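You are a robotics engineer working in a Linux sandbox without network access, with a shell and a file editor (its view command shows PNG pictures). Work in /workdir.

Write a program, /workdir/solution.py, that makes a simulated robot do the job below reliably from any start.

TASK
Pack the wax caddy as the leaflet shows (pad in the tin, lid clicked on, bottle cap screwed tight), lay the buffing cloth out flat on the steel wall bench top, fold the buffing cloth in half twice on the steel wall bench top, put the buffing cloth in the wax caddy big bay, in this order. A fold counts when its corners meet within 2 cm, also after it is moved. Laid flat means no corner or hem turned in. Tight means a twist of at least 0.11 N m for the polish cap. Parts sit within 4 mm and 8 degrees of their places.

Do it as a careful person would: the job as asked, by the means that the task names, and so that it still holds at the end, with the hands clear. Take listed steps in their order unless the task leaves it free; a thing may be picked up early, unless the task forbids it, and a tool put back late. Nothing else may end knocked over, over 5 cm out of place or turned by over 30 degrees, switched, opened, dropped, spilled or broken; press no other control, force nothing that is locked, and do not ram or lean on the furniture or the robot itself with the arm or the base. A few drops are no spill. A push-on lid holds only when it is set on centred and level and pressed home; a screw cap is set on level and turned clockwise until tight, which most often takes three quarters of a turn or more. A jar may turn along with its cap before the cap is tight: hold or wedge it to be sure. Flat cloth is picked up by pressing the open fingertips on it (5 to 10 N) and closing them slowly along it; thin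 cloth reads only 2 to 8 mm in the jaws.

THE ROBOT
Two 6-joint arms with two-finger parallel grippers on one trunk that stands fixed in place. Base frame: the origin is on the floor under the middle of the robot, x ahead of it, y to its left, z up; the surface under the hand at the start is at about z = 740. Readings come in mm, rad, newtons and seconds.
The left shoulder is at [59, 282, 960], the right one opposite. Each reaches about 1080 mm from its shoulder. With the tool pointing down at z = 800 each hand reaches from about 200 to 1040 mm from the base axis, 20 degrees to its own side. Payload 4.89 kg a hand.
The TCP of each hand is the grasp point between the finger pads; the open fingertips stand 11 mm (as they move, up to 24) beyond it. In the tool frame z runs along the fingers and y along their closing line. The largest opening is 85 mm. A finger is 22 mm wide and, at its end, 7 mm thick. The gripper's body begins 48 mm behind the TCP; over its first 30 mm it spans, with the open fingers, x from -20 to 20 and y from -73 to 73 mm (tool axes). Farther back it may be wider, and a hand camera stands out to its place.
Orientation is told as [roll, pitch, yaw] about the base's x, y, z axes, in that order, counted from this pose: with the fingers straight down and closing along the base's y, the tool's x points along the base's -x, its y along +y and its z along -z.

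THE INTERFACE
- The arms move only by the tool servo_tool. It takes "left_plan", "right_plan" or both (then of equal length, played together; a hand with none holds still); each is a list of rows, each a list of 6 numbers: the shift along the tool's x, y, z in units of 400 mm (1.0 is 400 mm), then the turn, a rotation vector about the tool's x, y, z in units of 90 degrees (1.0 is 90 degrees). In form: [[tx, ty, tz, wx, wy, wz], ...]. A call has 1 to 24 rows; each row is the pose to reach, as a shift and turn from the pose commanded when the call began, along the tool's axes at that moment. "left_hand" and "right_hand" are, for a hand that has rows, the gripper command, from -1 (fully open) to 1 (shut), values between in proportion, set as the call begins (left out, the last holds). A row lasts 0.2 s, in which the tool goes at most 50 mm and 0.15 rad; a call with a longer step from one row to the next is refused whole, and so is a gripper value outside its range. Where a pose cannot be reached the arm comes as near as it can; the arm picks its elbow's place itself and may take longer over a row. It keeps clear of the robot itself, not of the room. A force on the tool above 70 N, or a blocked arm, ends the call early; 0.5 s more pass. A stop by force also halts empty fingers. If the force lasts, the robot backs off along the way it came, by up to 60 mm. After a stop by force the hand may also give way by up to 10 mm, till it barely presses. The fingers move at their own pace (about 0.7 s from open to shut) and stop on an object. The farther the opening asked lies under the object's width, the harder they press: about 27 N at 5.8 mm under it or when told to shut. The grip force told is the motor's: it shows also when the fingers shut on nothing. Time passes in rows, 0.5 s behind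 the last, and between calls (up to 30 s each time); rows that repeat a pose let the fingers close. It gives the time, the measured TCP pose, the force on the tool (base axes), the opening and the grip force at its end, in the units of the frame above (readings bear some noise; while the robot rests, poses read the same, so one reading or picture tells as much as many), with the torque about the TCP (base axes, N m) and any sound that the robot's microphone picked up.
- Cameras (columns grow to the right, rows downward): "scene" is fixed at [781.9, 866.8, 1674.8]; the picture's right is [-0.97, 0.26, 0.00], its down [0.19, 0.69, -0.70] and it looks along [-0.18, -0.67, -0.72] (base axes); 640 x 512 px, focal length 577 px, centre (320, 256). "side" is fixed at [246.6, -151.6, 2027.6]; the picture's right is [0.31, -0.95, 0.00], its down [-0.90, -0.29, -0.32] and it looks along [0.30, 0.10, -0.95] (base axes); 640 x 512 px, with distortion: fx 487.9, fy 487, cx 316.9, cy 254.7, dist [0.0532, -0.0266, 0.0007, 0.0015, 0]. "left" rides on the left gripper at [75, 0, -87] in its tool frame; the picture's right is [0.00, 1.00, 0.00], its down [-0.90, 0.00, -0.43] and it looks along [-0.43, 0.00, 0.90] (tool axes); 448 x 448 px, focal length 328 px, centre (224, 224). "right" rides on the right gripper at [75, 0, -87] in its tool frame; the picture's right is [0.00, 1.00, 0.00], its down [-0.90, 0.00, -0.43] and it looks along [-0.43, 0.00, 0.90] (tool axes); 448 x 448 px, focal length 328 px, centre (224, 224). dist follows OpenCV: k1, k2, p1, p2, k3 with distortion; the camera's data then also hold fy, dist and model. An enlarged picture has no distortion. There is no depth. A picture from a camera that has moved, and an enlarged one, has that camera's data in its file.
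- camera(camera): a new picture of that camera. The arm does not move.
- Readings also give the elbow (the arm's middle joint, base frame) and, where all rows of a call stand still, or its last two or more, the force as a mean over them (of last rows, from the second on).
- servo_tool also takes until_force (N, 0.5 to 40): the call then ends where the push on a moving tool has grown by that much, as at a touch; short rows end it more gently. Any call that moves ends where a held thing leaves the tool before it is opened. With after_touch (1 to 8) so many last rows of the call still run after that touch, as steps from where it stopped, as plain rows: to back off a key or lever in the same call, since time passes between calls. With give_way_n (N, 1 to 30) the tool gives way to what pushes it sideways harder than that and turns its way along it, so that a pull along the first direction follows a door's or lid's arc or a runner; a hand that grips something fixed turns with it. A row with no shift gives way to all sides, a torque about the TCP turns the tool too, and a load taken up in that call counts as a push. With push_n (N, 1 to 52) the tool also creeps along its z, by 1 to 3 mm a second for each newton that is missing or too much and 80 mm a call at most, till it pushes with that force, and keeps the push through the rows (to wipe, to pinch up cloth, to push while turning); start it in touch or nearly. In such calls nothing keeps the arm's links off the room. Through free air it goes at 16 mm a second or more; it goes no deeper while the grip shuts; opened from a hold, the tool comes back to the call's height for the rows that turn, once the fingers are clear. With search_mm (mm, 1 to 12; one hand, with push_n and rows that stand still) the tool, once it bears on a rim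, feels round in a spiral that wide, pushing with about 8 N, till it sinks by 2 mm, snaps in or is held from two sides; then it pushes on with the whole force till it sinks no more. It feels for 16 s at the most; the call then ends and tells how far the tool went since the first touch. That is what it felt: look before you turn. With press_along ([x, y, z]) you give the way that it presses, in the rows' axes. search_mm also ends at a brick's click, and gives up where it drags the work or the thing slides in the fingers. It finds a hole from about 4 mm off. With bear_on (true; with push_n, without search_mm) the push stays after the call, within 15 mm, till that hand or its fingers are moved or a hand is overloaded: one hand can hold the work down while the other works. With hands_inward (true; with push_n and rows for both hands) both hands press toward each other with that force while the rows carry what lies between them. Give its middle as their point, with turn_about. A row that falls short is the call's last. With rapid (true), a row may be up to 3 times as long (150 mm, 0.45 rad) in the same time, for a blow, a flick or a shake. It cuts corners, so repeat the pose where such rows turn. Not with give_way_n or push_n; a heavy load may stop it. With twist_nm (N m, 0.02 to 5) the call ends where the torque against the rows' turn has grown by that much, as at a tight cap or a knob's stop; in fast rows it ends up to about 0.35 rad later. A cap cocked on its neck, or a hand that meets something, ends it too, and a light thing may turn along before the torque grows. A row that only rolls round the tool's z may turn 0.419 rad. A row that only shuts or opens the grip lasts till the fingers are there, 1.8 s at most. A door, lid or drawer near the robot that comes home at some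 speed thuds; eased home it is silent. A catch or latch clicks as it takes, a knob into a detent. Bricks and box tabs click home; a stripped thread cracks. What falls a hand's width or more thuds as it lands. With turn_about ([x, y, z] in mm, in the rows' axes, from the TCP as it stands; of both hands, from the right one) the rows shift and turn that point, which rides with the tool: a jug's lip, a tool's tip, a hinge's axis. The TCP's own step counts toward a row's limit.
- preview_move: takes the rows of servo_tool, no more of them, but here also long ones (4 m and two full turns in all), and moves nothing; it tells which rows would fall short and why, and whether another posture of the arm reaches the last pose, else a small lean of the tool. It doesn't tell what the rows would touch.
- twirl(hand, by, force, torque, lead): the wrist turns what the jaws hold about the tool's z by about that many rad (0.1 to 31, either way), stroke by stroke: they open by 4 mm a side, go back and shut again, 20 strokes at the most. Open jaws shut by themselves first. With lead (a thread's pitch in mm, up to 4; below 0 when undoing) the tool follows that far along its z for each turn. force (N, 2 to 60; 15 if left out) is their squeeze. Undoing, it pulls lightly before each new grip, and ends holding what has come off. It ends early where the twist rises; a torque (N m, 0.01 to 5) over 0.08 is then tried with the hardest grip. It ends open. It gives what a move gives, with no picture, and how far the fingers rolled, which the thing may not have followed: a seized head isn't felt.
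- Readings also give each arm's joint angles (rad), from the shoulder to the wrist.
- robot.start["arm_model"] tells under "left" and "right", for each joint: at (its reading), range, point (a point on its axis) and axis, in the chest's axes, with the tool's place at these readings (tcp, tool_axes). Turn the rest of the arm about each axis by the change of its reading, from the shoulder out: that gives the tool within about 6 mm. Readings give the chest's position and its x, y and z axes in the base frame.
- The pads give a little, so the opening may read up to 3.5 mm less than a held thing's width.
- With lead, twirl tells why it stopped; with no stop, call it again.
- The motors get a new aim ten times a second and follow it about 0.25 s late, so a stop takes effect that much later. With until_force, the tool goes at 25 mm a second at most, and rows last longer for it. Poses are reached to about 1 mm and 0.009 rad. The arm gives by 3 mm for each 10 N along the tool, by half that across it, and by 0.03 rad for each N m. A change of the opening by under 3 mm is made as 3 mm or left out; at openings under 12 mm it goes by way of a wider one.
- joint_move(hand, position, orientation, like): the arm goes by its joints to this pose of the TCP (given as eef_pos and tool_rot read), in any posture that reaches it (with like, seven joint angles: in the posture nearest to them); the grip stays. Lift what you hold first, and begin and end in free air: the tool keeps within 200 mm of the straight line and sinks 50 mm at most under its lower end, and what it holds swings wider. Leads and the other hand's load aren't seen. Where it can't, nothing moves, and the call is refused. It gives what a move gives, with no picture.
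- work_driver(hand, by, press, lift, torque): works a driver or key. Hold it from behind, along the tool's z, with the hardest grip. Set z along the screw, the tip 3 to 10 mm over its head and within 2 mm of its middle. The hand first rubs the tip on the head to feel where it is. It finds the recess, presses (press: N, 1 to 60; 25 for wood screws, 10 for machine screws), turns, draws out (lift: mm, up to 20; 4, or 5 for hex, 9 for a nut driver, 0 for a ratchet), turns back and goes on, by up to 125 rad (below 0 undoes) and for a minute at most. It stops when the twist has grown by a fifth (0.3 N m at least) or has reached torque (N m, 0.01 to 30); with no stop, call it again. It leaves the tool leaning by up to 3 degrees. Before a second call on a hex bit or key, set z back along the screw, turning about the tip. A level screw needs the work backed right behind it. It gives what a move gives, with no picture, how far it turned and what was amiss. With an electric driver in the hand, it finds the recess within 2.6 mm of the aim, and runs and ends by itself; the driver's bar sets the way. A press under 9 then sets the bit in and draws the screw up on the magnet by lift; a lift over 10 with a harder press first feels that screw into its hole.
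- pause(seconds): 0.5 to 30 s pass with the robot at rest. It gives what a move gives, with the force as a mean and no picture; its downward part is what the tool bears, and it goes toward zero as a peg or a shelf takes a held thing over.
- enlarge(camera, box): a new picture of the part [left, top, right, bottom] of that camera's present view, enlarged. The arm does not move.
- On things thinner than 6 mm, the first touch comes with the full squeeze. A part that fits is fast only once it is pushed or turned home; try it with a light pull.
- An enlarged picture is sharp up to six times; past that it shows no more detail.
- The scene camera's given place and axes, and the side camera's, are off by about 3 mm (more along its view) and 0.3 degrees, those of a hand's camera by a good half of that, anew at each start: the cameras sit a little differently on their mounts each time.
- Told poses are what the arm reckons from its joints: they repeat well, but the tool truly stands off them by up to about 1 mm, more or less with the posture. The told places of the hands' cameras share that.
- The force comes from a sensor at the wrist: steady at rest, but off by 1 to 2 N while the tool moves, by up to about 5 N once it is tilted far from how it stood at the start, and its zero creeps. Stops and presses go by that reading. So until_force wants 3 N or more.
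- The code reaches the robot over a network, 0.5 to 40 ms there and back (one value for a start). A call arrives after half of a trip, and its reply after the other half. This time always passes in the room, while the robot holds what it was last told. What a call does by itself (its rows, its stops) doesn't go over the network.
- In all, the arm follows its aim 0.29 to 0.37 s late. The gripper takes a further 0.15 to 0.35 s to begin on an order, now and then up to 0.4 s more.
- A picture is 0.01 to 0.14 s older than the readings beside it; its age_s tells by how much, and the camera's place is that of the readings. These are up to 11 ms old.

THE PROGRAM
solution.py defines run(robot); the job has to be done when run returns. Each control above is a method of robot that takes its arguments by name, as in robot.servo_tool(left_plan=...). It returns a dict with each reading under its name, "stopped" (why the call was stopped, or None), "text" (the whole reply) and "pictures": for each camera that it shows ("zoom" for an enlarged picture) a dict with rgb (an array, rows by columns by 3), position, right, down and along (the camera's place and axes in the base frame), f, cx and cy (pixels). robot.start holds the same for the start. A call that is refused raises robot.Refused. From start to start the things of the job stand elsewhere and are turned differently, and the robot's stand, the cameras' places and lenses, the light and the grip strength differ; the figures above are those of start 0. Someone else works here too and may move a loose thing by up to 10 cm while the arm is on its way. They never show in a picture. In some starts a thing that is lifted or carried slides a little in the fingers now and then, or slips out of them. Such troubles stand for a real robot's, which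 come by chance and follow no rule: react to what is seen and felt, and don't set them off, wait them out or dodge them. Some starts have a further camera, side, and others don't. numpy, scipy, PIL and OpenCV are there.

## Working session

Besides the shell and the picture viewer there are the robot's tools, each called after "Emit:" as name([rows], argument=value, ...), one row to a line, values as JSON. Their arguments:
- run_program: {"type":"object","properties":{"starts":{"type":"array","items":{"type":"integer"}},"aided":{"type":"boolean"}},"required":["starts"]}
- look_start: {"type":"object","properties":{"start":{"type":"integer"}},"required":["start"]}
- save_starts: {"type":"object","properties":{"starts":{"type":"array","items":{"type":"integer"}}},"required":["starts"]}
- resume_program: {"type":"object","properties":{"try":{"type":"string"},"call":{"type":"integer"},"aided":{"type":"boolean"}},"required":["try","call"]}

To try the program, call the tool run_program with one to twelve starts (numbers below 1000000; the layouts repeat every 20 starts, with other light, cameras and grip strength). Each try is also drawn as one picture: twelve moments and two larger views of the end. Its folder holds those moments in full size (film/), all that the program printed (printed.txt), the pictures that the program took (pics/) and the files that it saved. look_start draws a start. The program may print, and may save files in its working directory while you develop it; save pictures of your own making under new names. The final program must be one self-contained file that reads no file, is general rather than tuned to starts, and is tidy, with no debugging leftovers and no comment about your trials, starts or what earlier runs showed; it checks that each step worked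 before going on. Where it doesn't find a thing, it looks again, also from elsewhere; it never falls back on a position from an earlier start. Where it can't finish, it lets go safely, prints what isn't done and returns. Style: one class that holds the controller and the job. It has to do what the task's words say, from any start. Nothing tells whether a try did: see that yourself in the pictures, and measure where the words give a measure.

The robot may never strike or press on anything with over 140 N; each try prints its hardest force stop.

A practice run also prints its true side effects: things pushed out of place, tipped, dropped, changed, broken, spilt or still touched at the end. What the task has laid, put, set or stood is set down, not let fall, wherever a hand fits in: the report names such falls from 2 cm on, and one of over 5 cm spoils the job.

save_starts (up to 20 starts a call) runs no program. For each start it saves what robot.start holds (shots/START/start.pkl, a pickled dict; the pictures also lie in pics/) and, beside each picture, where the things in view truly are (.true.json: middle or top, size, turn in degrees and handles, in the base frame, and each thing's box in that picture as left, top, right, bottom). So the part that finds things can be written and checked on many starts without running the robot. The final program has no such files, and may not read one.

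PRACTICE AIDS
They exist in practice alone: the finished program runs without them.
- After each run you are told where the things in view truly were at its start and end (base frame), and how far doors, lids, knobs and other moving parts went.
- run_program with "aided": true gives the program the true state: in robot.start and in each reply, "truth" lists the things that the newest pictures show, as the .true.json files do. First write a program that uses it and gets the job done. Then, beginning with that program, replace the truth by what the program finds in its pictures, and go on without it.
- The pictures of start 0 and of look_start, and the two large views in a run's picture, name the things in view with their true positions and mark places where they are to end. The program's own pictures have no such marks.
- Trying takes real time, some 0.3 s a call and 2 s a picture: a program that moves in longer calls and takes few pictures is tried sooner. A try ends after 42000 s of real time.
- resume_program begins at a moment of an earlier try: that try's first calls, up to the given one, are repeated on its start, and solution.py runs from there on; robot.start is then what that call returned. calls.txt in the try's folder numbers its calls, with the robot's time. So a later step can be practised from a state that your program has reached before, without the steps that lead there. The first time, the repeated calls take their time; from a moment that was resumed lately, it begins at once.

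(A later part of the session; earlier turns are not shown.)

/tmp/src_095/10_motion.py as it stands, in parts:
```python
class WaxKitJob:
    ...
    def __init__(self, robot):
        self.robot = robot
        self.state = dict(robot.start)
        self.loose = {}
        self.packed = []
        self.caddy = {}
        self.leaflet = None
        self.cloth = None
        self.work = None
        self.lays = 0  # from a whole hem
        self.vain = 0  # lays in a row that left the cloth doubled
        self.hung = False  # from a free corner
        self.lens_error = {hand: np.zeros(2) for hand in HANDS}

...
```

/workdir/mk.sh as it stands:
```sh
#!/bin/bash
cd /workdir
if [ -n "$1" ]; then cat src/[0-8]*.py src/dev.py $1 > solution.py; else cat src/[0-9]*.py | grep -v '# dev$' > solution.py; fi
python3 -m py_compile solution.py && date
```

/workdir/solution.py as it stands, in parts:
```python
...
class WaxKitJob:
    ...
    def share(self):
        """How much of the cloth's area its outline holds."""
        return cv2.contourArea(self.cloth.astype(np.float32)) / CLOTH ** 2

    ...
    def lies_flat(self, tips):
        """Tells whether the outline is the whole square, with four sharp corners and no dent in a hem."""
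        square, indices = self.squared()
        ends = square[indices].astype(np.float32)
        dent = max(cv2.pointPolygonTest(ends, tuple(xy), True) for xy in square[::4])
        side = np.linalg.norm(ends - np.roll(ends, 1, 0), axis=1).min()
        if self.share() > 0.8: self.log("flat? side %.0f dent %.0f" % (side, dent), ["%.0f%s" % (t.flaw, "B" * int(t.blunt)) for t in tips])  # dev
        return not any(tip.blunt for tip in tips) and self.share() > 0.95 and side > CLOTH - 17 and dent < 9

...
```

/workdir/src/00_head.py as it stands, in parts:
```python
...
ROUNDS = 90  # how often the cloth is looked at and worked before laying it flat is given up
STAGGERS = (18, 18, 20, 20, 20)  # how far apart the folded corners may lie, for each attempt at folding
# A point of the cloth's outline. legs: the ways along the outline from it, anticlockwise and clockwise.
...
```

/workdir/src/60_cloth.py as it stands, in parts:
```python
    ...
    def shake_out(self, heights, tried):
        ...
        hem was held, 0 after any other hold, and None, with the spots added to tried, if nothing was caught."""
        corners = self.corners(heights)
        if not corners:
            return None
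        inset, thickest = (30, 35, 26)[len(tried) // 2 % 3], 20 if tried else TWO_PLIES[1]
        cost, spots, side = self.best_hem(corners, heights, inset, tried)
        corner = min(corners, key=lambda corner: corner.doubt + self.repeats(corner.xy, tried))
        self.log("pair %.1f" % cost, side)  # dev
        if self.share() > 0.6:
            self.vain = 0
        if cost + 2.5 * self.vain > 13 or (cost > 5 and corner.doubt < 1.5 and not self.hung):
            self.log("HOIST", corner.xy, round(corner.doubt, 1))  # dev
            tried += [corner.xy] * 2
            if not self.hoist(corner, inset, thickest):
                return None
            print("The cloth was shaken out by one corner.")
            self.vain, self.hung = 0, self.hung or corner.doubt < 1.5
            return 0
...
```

```bash
cd /workdir && ./mk.sh && cat /tmp/r092.py | head -30; for d in runs/095_start*; do echo $d $(grep -h "folded cloth measures" $d/printed.txt | sed -E 's/(On the bench|In the bay), the folded cloth measures ([0-9]+) by ([0-9]+) mm, and its corners lie ([0-9]+) mm apart./[\1 \2x\3 \4]/'); done; ls runs/095_start212 | head
```

```text
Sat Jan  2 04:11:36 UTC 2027
import numpy as np
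C={201:[[571,-316,751],[570,-320,745],[572,-324,758],[577,-312,753]],
202:[[632,-252,751],[628,-260,749],[629,-256,745],[625,-266,755]],
203:[[576,-304,748],[575,-301,745],[584,-310,754],[587,-291,749]],
204:[[530,-253,749],[528,-257,747],[524,-270,755],[532,-252,750]],
205:[[626,-328,745],[616,-327,750],[625,-317,749],[624,-327,747]],
206:[[515,-331,746],[524,-326,752],[528,-317,747],[515,-328,747]],
207:[[655,-365,746],[666,-367,751],[668,-359,748],[657,-363,749]],
208:[[523,-198,745],[537,-204,762],[536,-192,755],[531,-199,747]],
209:[[575,-356,748],[574,-362,745],[577,-365,752],[585,-352,751]],
210:[[515,-311,745],[517,-311,752],[520,-304,748],[521,-310,747]]}
for k,c in C.items():
    c=np.array(c,float); print(k,'3D %.1f'%np.linalg.norm(c-c[:,None],axis=2).max(),'2D %.1f'%np.linalg.norm((c-c[:,None])[...,:2],axis=2).max(),np.ptp(c,axis=0))
runs/095_start212 [On the bench 153x155 7] [In the bay 153x153 11]
runs/095_start213 [On the bench 153x152 11] [In the bay 155x154 14]
runs/095_start214 [On the bench 152x154 9] [In the bay 152x154 13]
runs/095_start215
runs/095_start216 [On the bench 152x150 11] [In the bay 152x153 12]
runs/095_start217 [On the bench 154x151 10] [In the bay 156x154 10]
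runs/095_start218 [On the bench 153x155 9] [In the bay 154x156 30] [On the bench 152x156 5] [In the bay 160x153 7]
runs/095_start219 [On the bench 157x156 20]
runs/095_start220 [On the bench 153x153 9] [In the bay 154x152 13]
runs/095_start221 [On the bench 152x156 14] [In the bay 154x157 21] [On the bench 153x155 4] [In the bay 155x154 12]
runs/095_start222 [On the bench 151x155 14] [In the bay 153x156 18]
runs/095_start223 [On the bench 153x154 15] [In the bay 154x160 21]
calls.txt
film
film.png
pics
printed.txt
solution.py
```

```bash
cd /workdir && python3 - <<'E'
def sub(f,a,b):
    t=open(f).read(); assert t.count(a)==1,(f,a,t.count(a)); open(f,'w').write(t.replace(a,b))
sub('src/00_head.py','STAGGERS = (18, 18, 20, 20, 20)','STAGGERS = (17, 17, 18, 19, 20)')
sub('src/60_cloth.py','''        if self.share() > 0.6:
            self.vain = 0''','''        if self.share() > 0.8:
            self.vain = 0''')
sub('src/10_motion.py','# lays in a row that left the cloth doubled','# lays in a row that left much of the cloth doubled')
E
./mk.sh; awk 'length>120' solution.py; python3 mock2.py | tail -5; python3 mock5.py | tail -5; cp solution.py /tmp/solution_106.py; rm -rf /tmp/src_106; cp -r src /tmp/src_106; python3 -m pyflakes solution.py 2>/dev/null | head
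```

```text
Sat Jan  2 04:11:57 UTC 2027
The cloth lies 84% open.
The cloth lies 57% open.
The cloth was laid down from two holds 211 mm apart.
The cloth lies 92% open.
The cloth lies 98% open.
The cloth lies 84% open.
The cloth lies 57% open.
The cloth was laid down from two holds 211 mm apart.
The cloth lies 92% open.
The cloth lies 98% open.Traceback (most recent call last):
  File "/workdir/mock2.py", line 46, in <module>
    ns['run'](r); print('mock ok',r.n,'calls',round(r.st['t']),'s')
    ~~~~~~~~~^^^
  File "/workdir/solution.py", line 1593, in run
    WaxKitJob(robot).do()
    ~~~~~~~~~~~~~~~~~~~^^
  File "/workdir/solution.py", line 1583, in do
    self.do_cloth()
    ~~~~~~~~~~~~~^^
  File "/workdir/solution.py", line 1562, in do_cloth
    folded = self.fold_twice()
  File "/workdir/solution.py", line 1475, in fold_twice
    flat = self.gauge("left", self.cloth.mean(0), 210)
  File "/workdir/mock2.py", line 33, in gauge
    return g['Square']((C+np.roll(C,-1,0))/2,sz,ST[min(n,len(ST)-1)])
           ~~~~~~~~~~~^^^^^^^^^^^^^^^^^^^^^^^^^^^^^^^^^^^^^^^^^^^^^^^
TypeError: Square.__new__() missing 1 required positional argument: 'stagger'
Traceback (most recent call last):
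  File "/workdir/mock5.py", line 46, in <module>
    ns['run'](r); print('mock ok',r.n,'calls',round(r.st['t']),'s')
    ~~~~~~~~~^^^
  File "/workdir/solution.py", line 1593, in run
    WaxKitJob(robot).do()
    ~~~~~~~~~~~~~~~~~~~^^
  File "/workdir/solution.py", line 1583, in do
    self.do_cloth()
    ~~~~~~~~~~~~~^^
  File "/workdir/solution.py", line 1562, in do_cloth
    folded = self.fold_twice()
  File "/workdir/solution.py", line 1475, in fold_twice
    flat = self.gauge("left", self.cloth.mean(0), 210)
  File "/workdir/mock5.py", line 33, in gauge
    return g['Square']((C+np.roll(C,-1,0))/2,sz,ST[min(n,len(ST)-1)])
           ~~~~~~~~~~~^^^^^^^^^^^^^^^^^^^^^^^^^^^^^^^^^^^^^^^^^^^^^^^
TypeError: Square.__new__() missing 1 required positional argument: 'stagger'
```

```bash
cd /workdir && sed -i "s|/2,sz,ST\[|/2,sz,C[0],ST[|" mock2.py mock5.py && sed -n 10,46p mock5.py; python3 mock2.py 2>&1 | tail -8; python3 mock5.py 2>&1 | tail -14
```

```text
    fn=[f.function for f in inspect.stack()[1:4]]
    if 'spot_cloth' in fn: st['v']+=1; st['i']=0
    if 'spot_cloth' in fn or 'view_cloth' in fn:
        st['i']+=1; return load('/workdir/runs/014_start%s_%d'%(SEQ[min(st['v'],len(SEQ)-1)],st['i']-1))
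    if 'gauge' in fn: st['g']+=1; return load('/workdir/runs/014_start%s_0'%GS[min(3,st['g']//2)])
    return load('/workdir/runs/014_start0/a0_0')
J.picture=picture
def survey(s,names):
    c=np.array(T['wax caddy']['centre'][:2]); s.caddy={k:c+v for k,v in g['CADDY'].items()}
    L=T['leaflet']; s.leaflet=np.array(L['centre'][:2])+s.turned([[-96.5,-210],[-96.5,210]],np.radians(L['yaw']+90))
    C=np.array(T['buffing cloth']['corners'])[:,:2]; s.cloth=np.vstack([np.linspace(C[i],C[(i+1)%4],150) for i in range(4)])
    for n in names: s.loose[n]=np.array(T[TRUE[n]]['centre'][:2])
J.survey=survey
def fit(s,pic,name,xy,z): s.last=1; return np.array([*xy,10.])
J.fit_circle=fit
J.find_part=lambda s,v,n,lo,hi:np.array(T[TRUE[n]]['centre'][:2])
GG={'n':0}; ST=[0,10,22,0,10,10]
def gauge(s,hand,around,half):
    n=GG['n']; GG['n']+=1
    sz=np.array([(297,297),(152,152),(152,152)][n%3],float); c=np.array(s.work if n%3<2 else s.caddy['bay'])+(3,2)
    if n%3==0: c=c+(30,20)
    s.fly({hand: s.detour(hand, s.eye(c, 400, yaw=-np.pi/2), 900)})
    C=c+np.array([[1,1],[-1,1],[-1,-1],[1,-1]])*sz/2; s.cloth=np.vstack([np.linspace(C[i],C[(i+1)%4],150) for i in range(4)])
    return g['Square']((C+np.roll(C,-1,0))/2,sz,C[0],ST[min(n,len(ST)-1)])
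J.gauge=gauge
J.outermost=lambda s,p,a,w:np.array(a,float)
_sp=J.spot_cloth
J.spot_cloth=lambda s,h,a,half: _sp(s,h,a,half) if h=='left' else (None,a)
_so=r.servo_tool
def servo(**k):
    if k.get('until_force')==3: k={a:([[v*.1 for v in row] for row in b] if a.endswith('plan') else b) for a,b in k.items()}
    o=_so(**k)
    if k.get('push_n')==48: o['right_wrist_torque']=[0,0,.2]; 
    if k.get('push_n')==30: o['text']='heard: snap'
    return o
r.servo_tool=servo
ns['run'](r); print('mock ok',r.n,'calls',round(r.st['t']),'s')
joint7 right 3.01 [595.7, -29.5, 820.9]
joint7 right 3.28 [623.5, -32.1, 776.3]
joint7 right 3.28 [623.5, -32.1, 776.3]
joint7 right 3.25 [623.5, -54.1, 872.3]
On the bench, the folded cloth measures 152 by 152 mm, and its corners lie 0 mm apart.
In the bay, the folded cloth measures 152 by 152 mm, and its corners lie 0 mm apart.
The job is done.
mock ok 291 calls 471 s
On the bench, the folded cloth measures 152 by 152 mm, and its corners lie 10 mm apart.
In the bay, the folded cloth measures 152 by 152 mm, and its corners lie 22 mm apart.
The folds did not come out right.
The cloth lies 98% open.
The folds did not come out right.
The cloth lies 98% open.
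joint7 right 3.01 [595.7, -29.5, 820.9]
joint7 right 3.28 [623.5, -32.1, 776.3]
joint7 right 3.28 [623.5, -32.1, 776.3]
joint7 right 3.25 [623.5, -54.1, 872.3]
On the bench, the folded cloth measures 152 by 152 mm, and its corners lie 10 mm apart.
In the bay, the folded cloth measures 152 by 152 mm, and its corners lie 10 mm apart.
The job is done.
mock ok 376 calls 607 s
```

Emit:
run_program(starts=[224,225,226,227,228,229,230,231,232,233,234,235])

```text
start 224: the program ran to its end; ended at 517 s after 344 calls; force stops 0; side effects: none; picture: runs/106_start224/film.png
truly, at the start (base frame, mm): paste wax tin middle [478.0, 35.0, 759.0], turned 59.0 degrees; polish bottle middle [514.0, 334.0, 784.0], turned -104.0 degrees; detail brush middle [409.0, 270.0, 778.0], turned 115.0 degrees; applicator pad middle [410.0, 118.0, 748.0], turned 113.0 degrees; wax tin lid middle [658.0, 84.0, 752.0], turned -117.0 degrees; polish cap middle [560.0, 126.0, 748.0], turned -124.0 degrees; buffing cloth middle [687.0, 382.0, 754.0], its own corners [[722.0, 429.0, 741.0], [790.0, 377.0, 753.0], [604.0, 307.0, 741.0], [634.0, 451.0, 741.0]], 33% lying open; steel wall bench top top [580.0, 5.0, 740.0], turned -90.0 degrees; wax caddy big bay top [591.0, -330.0, 744.0], turned -90.0 degrees; wax caddy middle [630.0, -330.0, 755.0], turned -90.0 degrees; leaflet middle [857.0, 51.0, 873.0], turned -92.0 degrees
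truly, at the end (base frame, mm): paste wax tin middle [742.0, -263.0, 763.0], turned -165.0 degrees; polish bottle middle [742.0, -339.0, 788.0], turned -144.0 degrees; detail brush middle [741.0, -406.0, 782.0], turned 116.0 degrees; applicator pad middle [742.0, -264.0, 786.0], turned -111.0 degrees; wax tin lid middle [742.0, -263.0, 786.0], turned 18.0 degrees; polish cap middle [742.0, -339.0, 831.0], turned -110.0 degrees; buffing cloth middle [591.0, -327.0, 750.0], its own corners [[519.0, -254.0, 745.0], [524.0, -264.0, 753.0], [526.0, -252.0, 748.0], [520.0, -254.0, 747.0]], 25% lying open; steel wall bench top top [580.0, 5.0, 740.0], turned -90.0 degrees; wax caddy big bay top [592.0, -330.0, 744.0], turned -90.0 degrees; wax caddy middle [631.0, -330.0, 755.0], turned -90.0 degrees; wing nut middle [510.0, 820.0, 750.0], turned -90.0 degrees
The tin is packed.
The pad is packed.
The lid is packed.
The bottle is packed.
The cap is packed.
The brush is packed.
The cloth lies 32% open.
The cloth was shaken out by one corner.
The cloth lies 59% open.
The cloth was laid down from two holds 349 mm apart.
The cloth lies 68% open.
The cloth was laid down from two holds 206 mm apart.
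The cloth lies 98% open.
On the bench, the folded cloth measures 152 by 154 mm, and its corners lie 9 mm apart.
In the bay, the folded cloth measures 154 by 154 mm, and its corners lie 11 mm apart.
The job is done.

start 225: the program ran to its end; ended at 674 s after 419 calls; force stops 0; side effects: none; picture: runs/106_start225/film.png
truly, at the start (base frame, mm): paste wax tin middle [663.0, 386.0, 759.0], turned -168.0 degrees; polish bottle middle [537.0, 373.0, 784.0], turned -19.0 degrees; detail brush middle [593.0, 313.0, 778.0], turned -116.0 degrees; applicator pad middle [796.0, -22.0, 748.0], turned -65.0 degrees; wax tin lid middle [595.0, 28.0, 752.0], turned -163.0 degrees; polish cap middle [459.0, 127.0, 748.0], turned 60.0 degrees; buffing cloth middle [824.0, 311.0, 757.0], its own corners [[868.0, 378.0, 741.0], [912.0, 295.0, 753.0], [723.0, 238.0, 742.0], [807.0, 396.0, 741.0]], 31% lying open; steel wall bench top top [680.0, -45.0, 740.0], turned -90.0 degrees; wax caddy big bay top [691.0, -380.0, 744.0], turned -90.0 degrees; wax caddy middle [730.0, -380.0, 755.0], turned -90.0 degrees; leaflet middle [953.0, 13.0, 873.0], turned -92.0 degrees
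truly, at the end (base frame, mm): paste wax tin middle [845.0, -311.0, 763.0], turned -32.0 degrees; polish bottle middle [842.0, -388.0, 788.0], turned -40.0 degrees; detail brush middle [844.0, -454.0, 782.0], turned -116.0 degrees; applicator pad middle [844.0, -312.0, 786.0], turned 72.0 degrees; wax tin lid middle [845.0, -311.0, 786.0], turned -29.0 degrees; polish cap middle [842.0, -388.0, 831.0], turned 95.0 degrees; buffing cloth middle [689.0, -380.0, 750.0], its own corners [[615.0, -307.0, 745.0], [616.0, -325.0, 753.0], [618.0, -310.0, 749.0], [614.0, -312.0, 749.0]], 26% lying open; steel wall bench top top [680.0, -45.0, 740.0], turned -90.0 degrees; wax caddy big bay top [694.0, -379.0, 744.0], turned -90.0 degrees; wing nut middle [610.0, 770.0, 750.0], turned -90.0 degrees
The tin is packed.
The pad is packed.
The lid is packed.
The bottle is packed.
The cap is packed.
The brush is packed.
The cloth lies 31% open.
The cloth was shaken out by one corner.
The cloth lies 42% open.
The cloth lies 40% open.
The cloth was laid down from two holds 221 mm apart.
The cloth lies 50% open.
The cloth was laid down from two holds 205 mm apart.
The cloth lies 89% open.
The cloth lies 97% open.
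On the bench, the folded cloth measures 151 by 153 mm, and its corners lie 10 mm apart.
In the bay, the folded cloth measures 151 by 154 mm, and its corners lie 17 mm apart.
The job is done.

start 226: the program ran to its end; ended at 1284 s after 852 calls; force stops 0; side effects: none; picture: runs/106_start226/film.png
truly, at the start (base frame, mm): paste wax tin middle [650.0, -6.0, 759.0], turned -145.0 degrees; polish bottle middle [304.0, 206.0, 784.0], turned -78.0 degrees; detail brush middle [589.0, 395.0, 778.0], turned 1.0 degrees; applicator pad middle [488.0, 105.0, 748.0], turned -40.0 degrees; wax tin lid middle [442.0, 279.0, 752.0], turned -15.0 degrees; polish cap middle [374.0, 361.0, 748.0], turned -137.0 degrees; buffing cloth middle [724.0, 301.0, 754.0], its own corners [[763.0, 344.0, 741.0], [825.0, 285.0, 763.0], [630.0, 220.0, 742.0], [684.0, 373.0, 741.0]], 31% lying open; steel wall bench top top [580.0, -45.0, 740.0], turned -90.0 degrees; wax caddy big bay top [591.0, -380.0, 744.0], turned -90.0 degrees; wax caddy middle [630.0, -380.0, 755.0], turned -90.0 degrees; leaflet middle [871.0, -34.0, 873.0], turned -91.0 degrees
truly, at the end (base frame, mm): paste wax tin middle [746.0, -306.0, 763.0], turned 8.0 degrees; polish bottle middle [743.0, -384.0, 788.0], turned -99.0 degrees; detail brush middle [741.0, -450.0, 782.0], turned 2.0 degrees; applicator pad middle [746.0, -304.0, 786.0], turned 114.0 degrees; wax tin lid middle [746.0, -306.0, 786.0], turned 124.0 degrees; polish cap middle [743.0, -384.0, 831.0], turned -101.0 degrees; buffing cloth middle [589.0, -371.0, 750.0], its own corners [[521.0, -297.0, 747.0], [518.0, -300.0, 746.0], [519.0, -297.0, 745.0], [517.0, -313.0, 750.0]], 25% lying open; steel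 wall bench top top [580.0, -45.0, 740.0], turned -90.0 degrees; wax caddy big bay top [593.0, -371.0, 744.0], turned -91.0 degrees; wing nut middle [510.0, 770.0, 750.0], turned -90.0 degrees; wax caddy middle [632.0, -372.0, 755.0], turned -91.0 degrees; tall head nut middle [510.0, 830.0, 754.0], turned -90.0 degrees; air cleaner lid middle [590.0, 800.0, 746.0], turned -90.0 degrees
The tin is packed.
The pad is packed.
The lid is packed.
The bottle is packed.
The cap is packed.
The brush is packed.
The cloth lies 31% open.
The cloth was shaken out by one corner.
The cloth lies 47% open.
The cloth was laid down from two holds 227 mm apart.
The cloth lies 36% open.
The cloth lies 37% open.
The cloth was shaken out by one corner.
The cloth lies 42% open.
The cloth was laid down from two holds 239 mm apart.
The cloth lies 67% open.
The cloth was laid down from two holds 204 mm apart.
The cloth lies 88% open.
The cloth lies 99% open.
On the bench, the folded cloth measures 150 by 152 mm, and its corners lie 12 mm apart.
In the bay, the folded cloth measures 150 by 153 mm, and its corners lie 17 mm apart.
The folds did not come out right.
The cloth lies 61% open.
The cloth lies 59% open.
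The cloth was laid down from two holds 240 mm apart.
The cloth lies 50% open.
The cloth was laid down from two holds 268 mm apart.
The cloth lies 70% open.
The cloth was laid down from two holds 205 mm apart.
The cloth lies 85% open.
The cloth lies 86% open.
The cloth lies 86% open.
The cloth lies 87% open.
The cloth lies 87% open.
The cloth was laid down from two holds 205 mm apart.
The cloth lies 94% open.
The cloth lies 98% open.
The cloth lies 95% open.
The cloth lies 100% open.
On the bench, the folded cloth measures 150 by 152 mm, and its corners lie 12 mm apart.
In the bay, the folded cloth measures 151 by 152 mm, and its corners lie 15 mm apart.
The job is done.

start 227: the program ran to its end; ended at 735 s after 513 calls; force stops 0; side effects: none; picture: runs/106_start227/film.png
truly, at the start (base frame, mm): paste wax tin middle [640.0, -124.0, 759.0], turned -176.0 degrees; polish bottle middle [434.0, 161.0, 784.0], turned 38.0 degrees; detail brush middle [603.0, 236.0, 778.0], turned -127.0 degrees; applicator pad middle [781.0, 42.0, 748.0], turned -166.0 degrees; wax tin lid middle [576.0, 116.0, 752.0], turned 156.0 degrees; polish cap middle [687.0, 273.0, 748.0], turned 59.0 degrees; buffing cloth middle [803.0, 330.0, 756.0], its own corners [[896.0, 383.0, 741.0], [886.0, 275.0, 755.0], [696.0, 309.0, 742.0], [802.0, 412.0, 741.0]], 31% lying open; steel wall bench top top [730.0, -95.0, 740.0], turned -90.0 degrees; wax caddy big bay top [741.0, -430.0, 744.0], turned -90.0 degrees; wax caddy middle [780.0, -430.0, 755.0], turned -90.0 degrees
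truly, at the end (base frame, mm): paste wax tin middle [892.0, -365.0, 763.0], turned -25.0 degrees; polish bottle middle [891.0, -440.0, 788.0], turned 9.0 degrees; detail brush middle [891.0, -507.0, 782.0], turned -126.0 degrees; applicator pad middle [893.0, -366.0, 786.0], turned -32.0 degrees; wax tin lid middle [892.0, -365.0, 786.0], turned -98.0 degrees; polish cap middle [891.0, -440.0, 831.0], turned 79.0 degrees; buffing cloth middle [737.0, -434.0, 751.0], its own corners [[666.0, -361.0, 746.0], [669.0, -364.0, 745.0], [665.0, -370.0, 750.0], [670.0, -361.0, 748.0]], 25% lying open; steel wall bench top top [730.0, -95.0, 740.0], turned -90.0 degrees; wax caddy big bay top [742.0, -431.0, 744.0], turned -90.0 degrees
The tin is packed.
The pad is packed.
The lid is packed.
The bottle is packed.
The cap is packed.
The brush is packed.
The cloth lies 37% open.
The cloth lies 37% open.
The cloth was shaken out by one corner.
The cloth lies 55% open.
The cloth lies 55% open.
The cloth was laid down from two holds 324 mm apart.
The cloth lies 52% open.
The cloth was laid down from two holds 205 mm apart.
The cloth lies 90% open.
The cloth lies 97% open.
On the bench, the folded cloth measures 151 by 155 mm, and its corners lie 15 mm apart.
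In the bay, the folded cloth measures 153 by 153 mm, and its corners lie 9 mm apart.
The job is done.

start 228: the program ran to its end; ended at 595 s after 397 calls; force stops 0; side effects: none; picture: runs/106_start228/film.png
truly, at the start (base frame, mm): paste wax tin middle [434.0, 392.0, 759.0], turned -81.0 degrees; polish bottle middle [491.0, 96.0, 784.0], turned 167.0 degrees; detail brush middle [313.0, 238.0, 778.0], turned 140.0 degrees; applicator pad middle [411.0, 183.0, 748.0], turned 99.0 degrees; wax tin lid middle [619.0, 190.0, 752.0], turned -25.0 degrees; polish cap middle [449.0, 531.0, 748.0], turned 170.0 degrees; buffing cloth middle [703.0, 472.0, 756.0], its own corners [[739.0, 510.0, 741.0], [790.0, 442.0, 757.0], [601.0, 416.0, 741.0], [704.0, 565.0, 741.0]], 31% lying open; steel wall bench top top [580.0, 55.0, 740.0], turned -90.0 degrees; wax caddy big bay top [591.0, -280.0, 744.0], turned -90.0 degrees; leaflet middle [828.0, 82.0, 873.0], turned -85.0 degrees; wax caddy middle [630.0, -280.0, 755.0], turned -90.0 degrees
truly, at the end (base frame, mm): paste wax tin middle [739.0, -212.0, 763.0], turned 52.0 degrees; polish bottle middle [740.0, -291.0, 788.0], turned 130.0 degrees; detail brush middle [740.0, -356.0, 782.0], turned 139.0 degrees; applicator pad middle [738.0, -211.0, 786.0], turned -141.0 degrees; wax tin lid middle [739.0, -212.0, 786.0], turned 111.0 degrees; polish cap middle [740.0, -291.0, 831.0], turned -172.0 degrees; buffing cloth middle [583.0, -285.0, 749.0], its own corners [[502.0, -225.0, 747.0], [503.0, -229.0, 745.0], [502.0, -231.0, 750.0], [501.0, -224.0, 748.0]], 25% lying open; steel wall bench top top [580.0, 55.0, 740.0], turned -90.0 degrees; wax caddy big bay top [591.0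, -280.0, 744.0], turned -90.0 degrees; wax caddy middle [630.0, -280.0, 755.0], turned -90.0 degrees
The tin is packed.
The pad is packed.
The lid is packed.
The bottle is packed.
The cap is packed.
The brush is packed.
The cloth lies 30% open.
The cloth was shaken out by one corner.
The cloth lies 57% open.
The cloth was laid down from two holds 211 mm apart.
The cloth lies 71% open.
The cloth was laid down from two holds 205 mm apart.
The cloth lies 89% open.
The cloth lies 99% open.
On the bench, the folded cloth measures 153 by 155 mm, and its corners lie 11 mm apart.
In the bay, the folded cloth measures 151 by 154 mm, and its corners lie 8 mm apart.
The job is done.

start 229: the program ran to its end; ended at 602 s after 359 calls; force stops 0; side effects: none; picture: runs/106_start229/film.png
truly, at the start (base frame, mm): paste wax tin middle [349.0, 9.0, 759.0], turned -133.0 degrees; polish bottle middle [599.0, 415.0, 784.0], turned -73.0 degrees; detail brush middle [533.0, 104.0, 778.0], turned 96.0 degrees; applicator pad middle [615.0, 2.0, 748.0], turned 41.0 degrees; wax tin lid middle [465.0, -93.0, 752.0], turned 160.0 degrees; polish cap middle [410.0, 306.0, 748.0], turned 168.0 degrees; buffing cloth middle [750.0, 256.0, 756.0], its own corners [[792.0, 294.0, 741.0], [835.0, 230.0, 764.0], [659.0, 217.0, 742.0], [714.0, 344.0, 741.0]], 30% lying open; steel wall bench top top [630.0, -95.0, 740.0], turned -90.0 degrees; wax caddy big bay top [641.0, -430.0, 744.0], turned -90.0 degrees; wax caddy middle [680.0, -430.0, 755.0], turned -90.0 degrees; leaflet middle [883.0, -51.0, 873.0], turned -100.0 degrees
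truly, at the end (base frame, mm): paste wax tin middle [787.0, -362.0, 763.0], turned 21.0 degrees; polish bottle middle [786.0, -437.0, 788.0], turned -82.0 degrees; detail brush middle [785.0, -504.0, 782.0], turned 99.0 degrees; applicator pad middle [785.0, -362.0, 786.0], turned -166.0 degrees; wax tin lid middle [787.0, -362.0, 786.0], turned -64.0 degrees; polish cap middle [786.0, -437.0, 831.0], turned -139.0 degrees; buffing cloth middle [630.0, -426.0, 750.0], its own corners [[556.0, -356.0, 745.0], [559.0, -366.0, 755.0], [559.0, -355.0, 748.0], [557.0, -355.0, 746.0]], 25% lying open; steel wall bench top top [630.0, -95.0, 740.0], turned -90.0 degrees; wax caddy big bay top [637.0, -428.0, 744.0], turned -90.0 degrees; wing nut middle [560.0, 720.0, 750.0], turned -90.0 degrees; tall head nut middle [560.0, 780.0, 754.0], turned -90.0 degrees; wax caddy middle [676.0, -428.0, 755.0], turned -90.0 degrees; air cleaner lid middle [640.0, 750.0, 746.0], turned -90.0 degrees; tall head nut middle [560.0, 835.0, 754.0], turned -90.0 degrees
The tin is packed.
The pad is packed.
The lid is packed.
The bottle is packed.
The cap is packed.
The brush is packed.
The cloth lies 30% open.
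The cloth was shaken out by one corner.
The cloth lies 54% open.
The cloth was laid down from two holds 349 mm apart.
The cloth lies 66% open.
The cloth was laid down from two holds 205 mm apart.
The cloth lies 97% open.
On the bench, the folded cloth measures 152 by 152 mm, and its corners lie 8 mm apart.
In the bay, the folded cloth measures 151 by 153 mm, and its corners lie 11 mm apart.
The job is done.

start 230: the program ran to its end; ended at 3418 s after 2331 calls; force stops 0; side effects: none; picture: runs/106_start230/film.png
truly, at the start (base frame, mm): paste wax tin middle [609.0, -40.0, 759.0], turned -131.0 degrees; polish bottle middle [535.0, 363.0, 784.0], turned 156.0 degrees; detail brush middle [593.0, 415.0, 778.0], turned -92.0 degrees; applicator pad middle [482.0, 114.0, 748.0], turned 45.0 degrees; wax tin lid middle [302.0, 46.0, 752.0], turned 41.0 degrees; polish cap middle [406.0, 316.0, 748.0], turned -37.0 degrees; buffing cloth middle [716.0, 343.0, 755.0], its own corners [[739.0, 416.0, 741.0], [818.0, 358.0, 762.0], [643.0, 236.0, 741.0], [666.0, 417.0, 741.0]], 31% lying open; steel wall bench top top [580.0, -45.0, 740.0], turned -90.0 degrees; wax caddy big bay top [591.0, -380.0, 744.0], turned -90.0 degrees; wax caddy middle [630.0, -380.0, 755.0], turned -90.0 degrees; leaflet middle [863.0, 0.0, 873.0], turned -84.0 degrees
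truly, at the end (base frame, mm): paste wax tin middle [745.0, -304.0, 763.0], turned 25.0 degrees; polish bottle middle [743.0, -381.0, 788.0], turned 136.0 degrees; detail brush middle [744.0, -446.0, 782.0], turned -93.0 degrees; applicator pad middle [745.0, -303.0, 786.0], turned -166.0 degrees; wax tin lid middle [745.0, -304.0, 786.0], turned 177.0 degrees; polish cap middle [743.0, -381.0, 831.0], turned -5.0 degrees; buffing cloth middle [495.0, 14.0, 743.0], its own corners [[348.0, -132.0, 741.0], [640.0, -133.0, 741.0], [640.0, 162.0, 742.0], [366.0, 151.0, 759.0]], 97% lying open; steel wall bench top top [580.0, -45.0, 740.0], turned -90.0 degrees; wax caddy big bay top [595.0, -370.0, 744.0], turned -90.0 degrees; wing nut middle [510.0, 770.0, 750.0], turned -90.0 degrees; wax caddy middle [634.0, -371.0, 755.0], turned -90.0 degrees; tall head nut middle [510.0, 830.0, 754.0], turned -90.0 degrees; air cleaner lid middle [590.0, 800.0, 746.0], turned -90.0 degrees
ies 33% open.
The cloth was laid down from two holds 315 mm apart.
The cloth lies 32% open.
The cloth was laid down from two holds 176 mm apart.
The cloth lies 71% open.
The cloth was laid down from two holds 159 mm apart.
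The cloth lies 70% open.
The cloth was shaken out by one corner.
The cloth lies 41% open.
The cloth was laid down from two holds 181 mm apart.
The cloth lies 31% open.
The cloth was laid down from two holds 190 mm apart.
The cloth lies 90% open.
The cloth lies 93% open.
The cloth lies 91% open.
The cloth lies 95% open.
The cloth lies 92% open.
The cloth lies 92% open.
The cloth lies 91% open.
The cloth lies 95% open.
The cloth was laid down from two holds 197 mm apart.
The cloth lies 72% open.
The cloth lies 94% open.
The cloth lies 94% open.
The cloth lies 84% open.
The cloth lies 90% open.
The cloth lies 94% open.
The cloth lies 83% open.
The cloth lies 94% open.
The cloth lies 93% open.
The cloth was laid down from two holds 202 mm apart.
The cloth lies 81% open.
The cloth lies 92% open.
The cloth lies 95% open.
The cloth lies 83% open.
The cloth lies 90% open.
The cloth lies 85% open.
The cloth lies 91% open.
The cloth lies 85% open.
The cloth lies 82% open.
The cloth was laid down from two holds 203 mm apart.
The cloth lies 92% open.
The cloth lies 94% open.
The cloth lies 94% open.
The cloth lies 91% open.
The cloth lies 95% open.
The cloth lies 91% open.
The cloth lies 95% open.
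The cloth lies 90% open.
The cloth lies 90% open.
The cloth lies 91% open.
The cloth lies 94% open.
The cloth was laid down from two holds 190 mm apart.
The cloth lies 84% open.
The cloth lies 93% open.
The cloth lies 93% open.
The cloth lies 89% open.
The cloth lies 93% open.
The cloth lies 89% open.
The cloth lies 89% open.
The cloth lies 89% open.
The cloth lies 89% open.
The cloth lies 89% open.
The cloth lies 89% open.
The cloth was laid down from two holds 181 mm apart.
The cloth lies 85% open.
The cloth lies 93% open.
The cloth lies 95% open.
The cloth lies 91% open.
The cloth lies 95% open.
The cloth lies 91% open.
The cloth lies 95% open.
The cloth lies 95% open.
The cloth lies 91% open.
The cloth lies 95% open.
The cloth was laid down from two holds 205 mm apart.
The cloth lies 94% open.
The cloth lies 96% open.
The cloth lies 96% open.
The cloth lies 92% open.
The cloth lies 95% open.
The cloth lies 90% open.
The cloth lies 94% open.
Stopped, as the cloth could not be laid flat. Not done: lay the cloth flat, fold it twice and put it in the bay.

start 231: the program ran to its end; ended at 600 s after 373 calls; force stops 0; side effects: none; picture: runs/106_start231/film.png
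truly, at the start (base frame, mm): paste wax tin middle [334.0, -31.0, 759.0], turned 72.0 degrees; polish bottle middle [607.0, 299.0, 784.0], turned 144.0 degrees; detail brush middle [581.0, 75.0, 778.0], turned -4.0 degrees; applicator pad middle [545.0, 183.0, 748.0], turned -79.0 degrees; wax tin lid middle [553.0, -80.0, 752.0], turned -115.0 degrees; polish cap middle [669.0, -173.0, 748.0], turned 77.0 degrees; buffing cloth middle [779.0, 193.0, 754.0], its own corners [[812.0, 232.0, 741.0], [882.0, 193.0, 748.0], [680.0, 126.0, 741.0], [755.0, 280.0, 741.0]], 30% lying open; steel wall bench top top [630.0, -145.0, 740.0], turned -90.0 degrees; wax caddy big bay top [641.0, -480.0, 744.0], turned -90.0 degrees; wax caddy middle [680.0, -480.0, 755.0], turned -90.0 degrees; leaflet middle [897.0, -100.0, 873.0], turned -98.0 degrees
truly, at the end (base frame, mm): paste wax tin middle [792.0, -409.0, 763.0], turned -138.0 degrees; polish bottle middle [791.0, -484.0, 788.0], turned 119.0 degrees; detail brush middle [790.0, -550.0, 782.0], turned -4.0 degrees; applicator pad middle [793.0, -408.0, 786.0], turned 56.0 degrees; wax tin lid middle [792.0, -409.0, 786.0], turned 21.0 degrees; polish cap middle [791.0, -484.0, 831.0], turned 106.0 degrees; buffing cloth middle [638.0, -472.0, 749.0], its own corners [[569.0, -397.0, 745.0], [570.0, -408.0, 754.0], [572.0, -397.0, 748.0], [570.0, -398.0, 747.0]], 26% lying open; steel wall bench top top [630.0, -145.0, 740.0], turned -90.0 degrees; wax caddy big bay top [641.0, -475.0, 744.0], turned -90.0 degrees; wing nut middle [560.0, 670.0, 750.0], turned -90.0 degrees; tall head nut middle [560.0, 730.0, 754.0], turned -90.0 degrees; air cleaner lid middle [640.0, 700.0, 746.0], turned -90.0 degrees; tall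 head nut middle [560.0, 785.0, 754.0], turned -90.0 degrees; wax caddy middle [680.0, -475.0, 755.0], turned -90.0 degrees; dipstick middle [742.0, 723.0, 794.0], turned -90.0 degrees; pleated element middle [640.0, 790.0, 758.0], turned -90.0 degrees
The tin is packed.
The pad is packed.
The lid is packed.
The bottle is packed.
The cap is packed.
The brush is packed.
The cloth lies 30% open.
The cloth was shaken out by one corner.
The cloth lies 57% open.
The cloth was laid down from two holds 350 mm apart.
The cloth lies 68% open.
The cloth was laid down from two holds 206 mm apart.
The cloth lies 92% open.
The cloth lies 99% open.
On the bench, the folded cloth measures 152 by 153 mm, and its corners lie 6 mm apart.
In the bay, the folded cloth measures 151 by 152 mm, and its corners lie 10 mm apart.
The job is done.

start 232: the program ran to its end; ended at 1776 s after 1172 calls; force stops 0; side effects: none; picture: runs/106_start232/film.png
truly, at the start (base frame, mm): paste wax tin middle [504.0, 243.0, 759.0], turned -33.0 degrees; polish bottle middle [634.0, 72.0, 784.0], turned -168.0 degrees; detail brush middle [578.0, 231.0, 778.0], turned 54.0 degrees; applicator pad middle [687.0, -42.0, 748.0], turned 147.0 degrees; wax tin lid middle [533.0, -160.0, 752.0], turned 23.0 degrees; polish cap middle [523.0, 24.0, 748.0], turned -83.0 degrees; buffing cloth middle [779.0, 271.0, 755.0], its own corners [[820.0, 312.0, 741.0], [888.0, 264.0, 761.0], [696.0, 204.0, 742.0], [711.0, 327.0, 741.0]], 30% lying open; steel wall bench top top [680.0, -95.0, 740.0], turned -90.0 degrees; wax caddy big bay top [691.0, -430.0, 744.0], turned -90.0 degrees; wax caddy middle [730.0, -430.0, 755.0], turned -90.0 degrees
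truly, at the end (base frame, mm): paste wax tin middle [839.0, -366.0, 763.0], turned 57.0 degrees; polish bottle middle [839.0, -441.0, 788.0], turned 145.0 degrees; detail brush middle [839.0, -507.0, 782.0], turned 56.0 degrees; applicator pad middle [839.0, -368.0, 786.0], turned -55.0 degrees; wax tin lid middle [839.0, -366.0, 786.0], turned 159.0 degrees; polish cap middle [839.0, -441.0, 831.0], turned -72.0 degrees; buffing cloth middle [687.0, -427.0, 750.0], its own corners [[620.0, -359.0, 756.0], [622.0, -351.0, 749.0], [626.0, -347.0, 749.0], [625.0, -350.0, 745.0]], 25% lying open; steel wall bench top top [680.0, -95.0, 740.0], turned -90.0 degrees; wax caddy big bay top [690.0, -432.0, 744.0], turned -90.0 degrees
The tin is packed.
The pad is packed.
The lid is packed.
The bottle is packed.
The cap is packed.
The brush is packed.
The cloth lies 30% open.
The cloth lies 34% open.
The cloth was shaken out by one corner.
The cloth lies 27% open.
The cloth was laid down from two holds 216 mm apart.
The cloth lies 48% open.
The cloth was laid down from two holds 273 mm apart.
The cloth lies 62% open.
The cloth was laid down from two holds 206 mm apart.
The cloth lies 73% open.
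The cloth lies 92% open.
The cloth lies 99% open.
On the bench, the folded cloth measures 151 by 153 mm, and its corners lie 10 mm apart.
In the bay, the folded cloth measures 150 by 154 mm, and its corners lie 19 mm apart.
The folds did not come out right.
The cloth lies 56% open.
The cloth lies 54% open.
The cloth was laid down from two holds 123 mm apart.
The cloth lies 71% open.
The cloth was laid down from two holds 205 mm apart.
The cloth lies 74% open.
The cloth lies 96% open.
The cloth lies 89% open.
The cloth lies 89% open.
The cloth lies 93% open.
The cloth lies 98% open.
On the bench, the folded cloth measures 151 by 154 mm, and its corners lie 9 mm apart.
In the bay, the folded cloth measures 154 by 152 mm, and its corners lie 23 mm apart.
The folds did not come out right.
The cloth lies 35% open.
The cloth was laid down from two holds 336 mm apart.
The cloth lies 43% open.
The cloth was laid down from two holds 175 mm apart.
The cloth lies 62% open.
The cloth was laid down from two holds 228 mm apart.
The cloth lies 62% open.
The cloth was shaken out by one corner.
The cloth lies 63% open.
The cloth lies 60% open.
The cloth was laid down from two holds 213 mm apart.
The cloth lies 42% open.
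The cloth lies 41% open.
The cloth was shaken out by one corner.
The cloth lies 55% open.
The cloth was laid down from two holds 346 mm apart.
The cloth lies 73% open.
The cloth was laid down from two holds 206 mm apart.
The cloth lies 79% open.
The cloth lies 88% open.
The cloth lies 89% open.
The cloth lies 91% open.
The cloth lies 98% open.
On the bench, the folded cloth measures 153 by 155 mm, and its corners lie 13 mm apart.
In the bay, the folded cloth measures 153 by 152 mm, and its corners lie 14 mm apart.
The job is done.

start 233: the program ran to its end; ended at 593 s after 370 calls; force stops 0; side effects: none; picture: runs/106_start233/film.png
truly, at the start (base frame, mm): paste wax tin middle [456.0, -11.0, 759.0], turned -91.0 degrees; polish bottle middle [615.0, 4.0, 784.0], turned -109.0 degrees; detail brush middle [616.0, 484.0, 778.0], turned 80.0 degrees; applicator pad middle [602.0, 265.0, 748.0], turned -20.0 degrees; wax tin lid middle [512.0, 79.0, 752.0], turned 156.0 degrees; polish cap middle [733.0, 83.0, 748.0], turned 71.0 degrees; buffing cloth middle [810.0, 313.0, 755.0], its own corners [[852.0, 398.0, 741.0], [908.0, 325.0, 759.0], [739.0, 238.0, 741.0], [780.0, 383.0, 742.0]], 30% lying open; steel wall bench top top [680.0, -45.0, 740.0], turned -90.0 degrees; wax caddy big bay top [691.0, -380.0, 744.0], turned -90.0 degrees; wax caddy middle [730.0, -380.0, 755.0], turned -90.0 degrees; leaflet middle [934.0, -34.0, 873.0], turned -92.0 degrees
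truly, at the end (base frame, mm): paste wax tin middle [838.0, -316.0, 763.0], turned 45.0 degrees; polish bottle middle [837.0, -392.0, 788.0], turned -125.0 degrees; detail brush middle [838.0, -458.0, 782.0], turned 80.0 degrees; applicator pad middle [836.0, -317.0, 786.0], turned 117.0 degrees; wax tin lid middle [838.0, -316.0, 786.0], turned -69.0 degrees; polish cap middle [837.0, -392.0, 831.0], turned 111.0 degrees; buffing cloth middle [689.0, -378.0, 750.0], its own corners [[616.0, -306.0, 747.0], [621.0, -312.0, 750.0], [623.0, -303.0, 748.0], [618.0, -305.0, 748.0]], 25% lying open; steel wall bench top top [680.0, -45.0, 740.0], turned -90.0 degrees; wax caddy big bay top [689.0, -382.0, 744.0], turned -90.0 degrees
The tin is packed.
The pad is packed.
The lid is packed.
The bottle is packed.
The cap is packed.
The brush is packed.
The cloth lies 29% open.
The cloth was shaken out by one corner.
The cloth lies 63% open.
The cloth was laid down from two holds 352 mm apart.
The cloth lies 64% open.
The cloth was laid down from two holds 205 mm apart.
The cloth lies 97% open.
On the bench, the folded cloth measures 154 by 153 mm, and its corners lie 10 mm apart.
In the bay, the folded cloth measures 155 by 155 mm, and its corners lie 11 mm apart.
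The job is done.

start 234: the program ran to its end; ended at 624 s after 395 calls; force stops 0; side effects: none; picture: runs/106_start234/film.png
truly, at the start (base frame, mm): paste wax tin middle [572.0, 426.0, 759.0], turned -66.0 degrees; polish bottle middle [370.0, 212.0, 784.0], turned 7.0 degrees; detail brush middle [482.0, 69.0, 778.0], turned 33.0 degrees; applicator pad middle [529.0, 209.0, 748.0], turned -164.0 degrees; wax tin lid middle [528.0, -43.0, 752.0], turned 34.0 degrees; polish cap middle [417.0, 120.0, 748.0], turned -172.0 degrees; buffing cloth middle [697.0, 314.0, 754.0], its own corners [[730.0, 356.0, 741.0], [790.0, 302.0, 760.0], [607.0, 227.0, 741.0], [675.0, 401.0, 741.0]], 32% lying open; steel wall bench top top [580.0, -45.0, 740.0], turned -90.0 degrees; wax caddy big bay top [591.0, -380.0, 744.0], turned -90.0 degrees; leaflet middle [782.0, -27.0, 873.0], turned -90.0 degrees; wax caddy middle [630.0, -380.0, 755.0], turned -90.0 degrees
truly, at the end (base frame, mm): paste wax tin middle [739.0, -313.0, 763.0], turned 66.0 degrees; polish bottle middle [741.0, -391.0, 788.0], turned -8.0 degrees; detail brush middle [740.0, -457.0, 782.0], turned 33.0 degrees; applicator pad middle [739.0, -313.0, 786.0], turned -103.0 degrees; wax tin lid middle [739.0, -313.0, 786.0], turned -170.0 degrees; polish cap middle [741.0, -391.0, 831.0], turned -130.0 degrees; buffing cloth middle [595.0, -376.0, 751.0], its own corners [[532.0, -298.0, 748.0], [535.0, -300.0, 745.0], [530.0, -304.0, 757.0], [536.0, -295.0, 752.0]], 24% lying open; steel wall bench top top [580.0, -45.0, 740.0], turned -90.0 degrees; wax caddy big bay top [591.0, -381.0, 744.0], turned -90.0 degrees; wing nut middle [510.0, 770.0, 750.0],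 turned -90.0 degrees; wax caddy middle [630.0, -381.0, 755.0], turned -90.0 degrees; tall head nut middle [510.0, 830.0, 754.0], turned -90.0 degrees; air cleaner lid middle [590.0, 800.0, 746.0], turned -90.0 degrees
The tin is packed.
The pad is packed.
The lid is packed.
The bottle is packed.
The cap is packed.
The brush is packed.
The cloth lies 31% open.
The cloth was shaken out by one corner.
The cloth lies 47% open.
The cloth lies 46% open.
The cloth was laid down from two holds 352 mm apart.
The cloth lies 60% open.
The cloth was laid down from two holds 205 mm apart.
The cloth lies 90% open.
The cloth lies 96% open.
The cloth lies 99% open.
On the bench, the folded cloth measures 151 by 152 mm, and its corners lie 14 mm apart.
In the bay, the folded cloth measures 154 by 155 mm, and its corners lie 12 mm apart.
The job is done.

start 235: the program ran to its end; ended at 752 s after 519 calls; force stops 0; side effects: none; picture: runs/106_start235/film.png
truly, at the start (base frame, mm): paste wax tin middle [357.0, 237.0, 759.0], turned 71.0 degrees; polish bottle middle [529.0, -103.0, 784.0], turned 155.0 degrees; detail brush middle [600.0, 249.0, 778.0], turned -139.0 degrees; applicator pad middle [598.0, -201.0, 748.0], turned -73.0 degrees; wax tin lid middle [634.0, 73.0, 752.0], turned -75.0 degrees; polish cap middle [471.0, 186.0, 748.0], turned 110.0 degrees; buffing cloth middle [832.0, 261.0, 754.0], its own corners [[864.0, 307.0, 741.0], [932.0, 271.0, 755.0], [759.0, 172.0, 742.0], [762.0, 339.0, 741.0]], 34% lying open; steel wall bench top top [680.0, -95.0, 740.0], turned -90.0 degrees; wax caddy big bay top [691.0, -430.0, 744.0], turned -90.0 degrees; wax caddy middle [730.0, -430.0, 755.0], turned -90.0 degrees; leaflet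 middle [948.0, -60.0, 873.0], turned -96.0 degrees
truly, at the end (base frame, mm): paste wax tin middle [839.0, -361.0, 763.0], turned -147.0 degrees; polish bottle middle [842.0, -440.0, 788.0], turned 103.0 degrees; detail brush middle [842.0, -505.0, 782.0], turned -145.0 degrees; applicator pad middle [838.0, -361.0, 786.0], turned 69.0 degrees; wax tin lid middle [839.0, -361.0, 786.0], turned 57.0 degrees; polish cap middle [842.0, -440.0, 831.0], turned 118.0 degrees; buffing cloth middle [692.0, -424.0, 750.0], its own corners [[623.0, -350.0, 749.0], [625.0, -349.0, 746.0], [627.0, -355.0, 752.0], [631.0, -346.0, 751.0]], 24% lying open; steel wall bench top top [680.0, -95.0, 740.0], turned -90.0 degrees; wax caddy big bay top [692.0, -430.0, 744.0], turned -90.0 degrees; wing nut middle [610.0, 720.0, 750.0], turned -90.0 degrees; tall head nut middle [610.0, 780.0, 754.0], turned -90.0 degrees
The tin is packed.
The pad is packed.
The lid is packed.
The bottle is packed.
The cap is packed.
The brush is packed.
The cloth lies 33% open.
The cloth was shaken out by one corner.
The cloth lies 40% open.
The cloth lies 39% open.
The cloth was laid down from two holds 213 mm apart.
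The cloth lies 63% open.
The cloth was laid down from two holds 204 mm apart.
The cloth lies 78% open.
The cloth lies 88% open.
The cloth lies 89% open.
The cloth lies 95% open.
The cloth lies 90% open.
The cloth lies 90% open.
The cloth lies 94% open.
The cloth lies 97% open.
On the bench, the folded cloth measures 155 by 157 mm, and its corners lie 13 mm apart.
In the bay, the folded cloth measures 159 by 156 mm, and its corners lie 12 mm apart.
The job is done.
```

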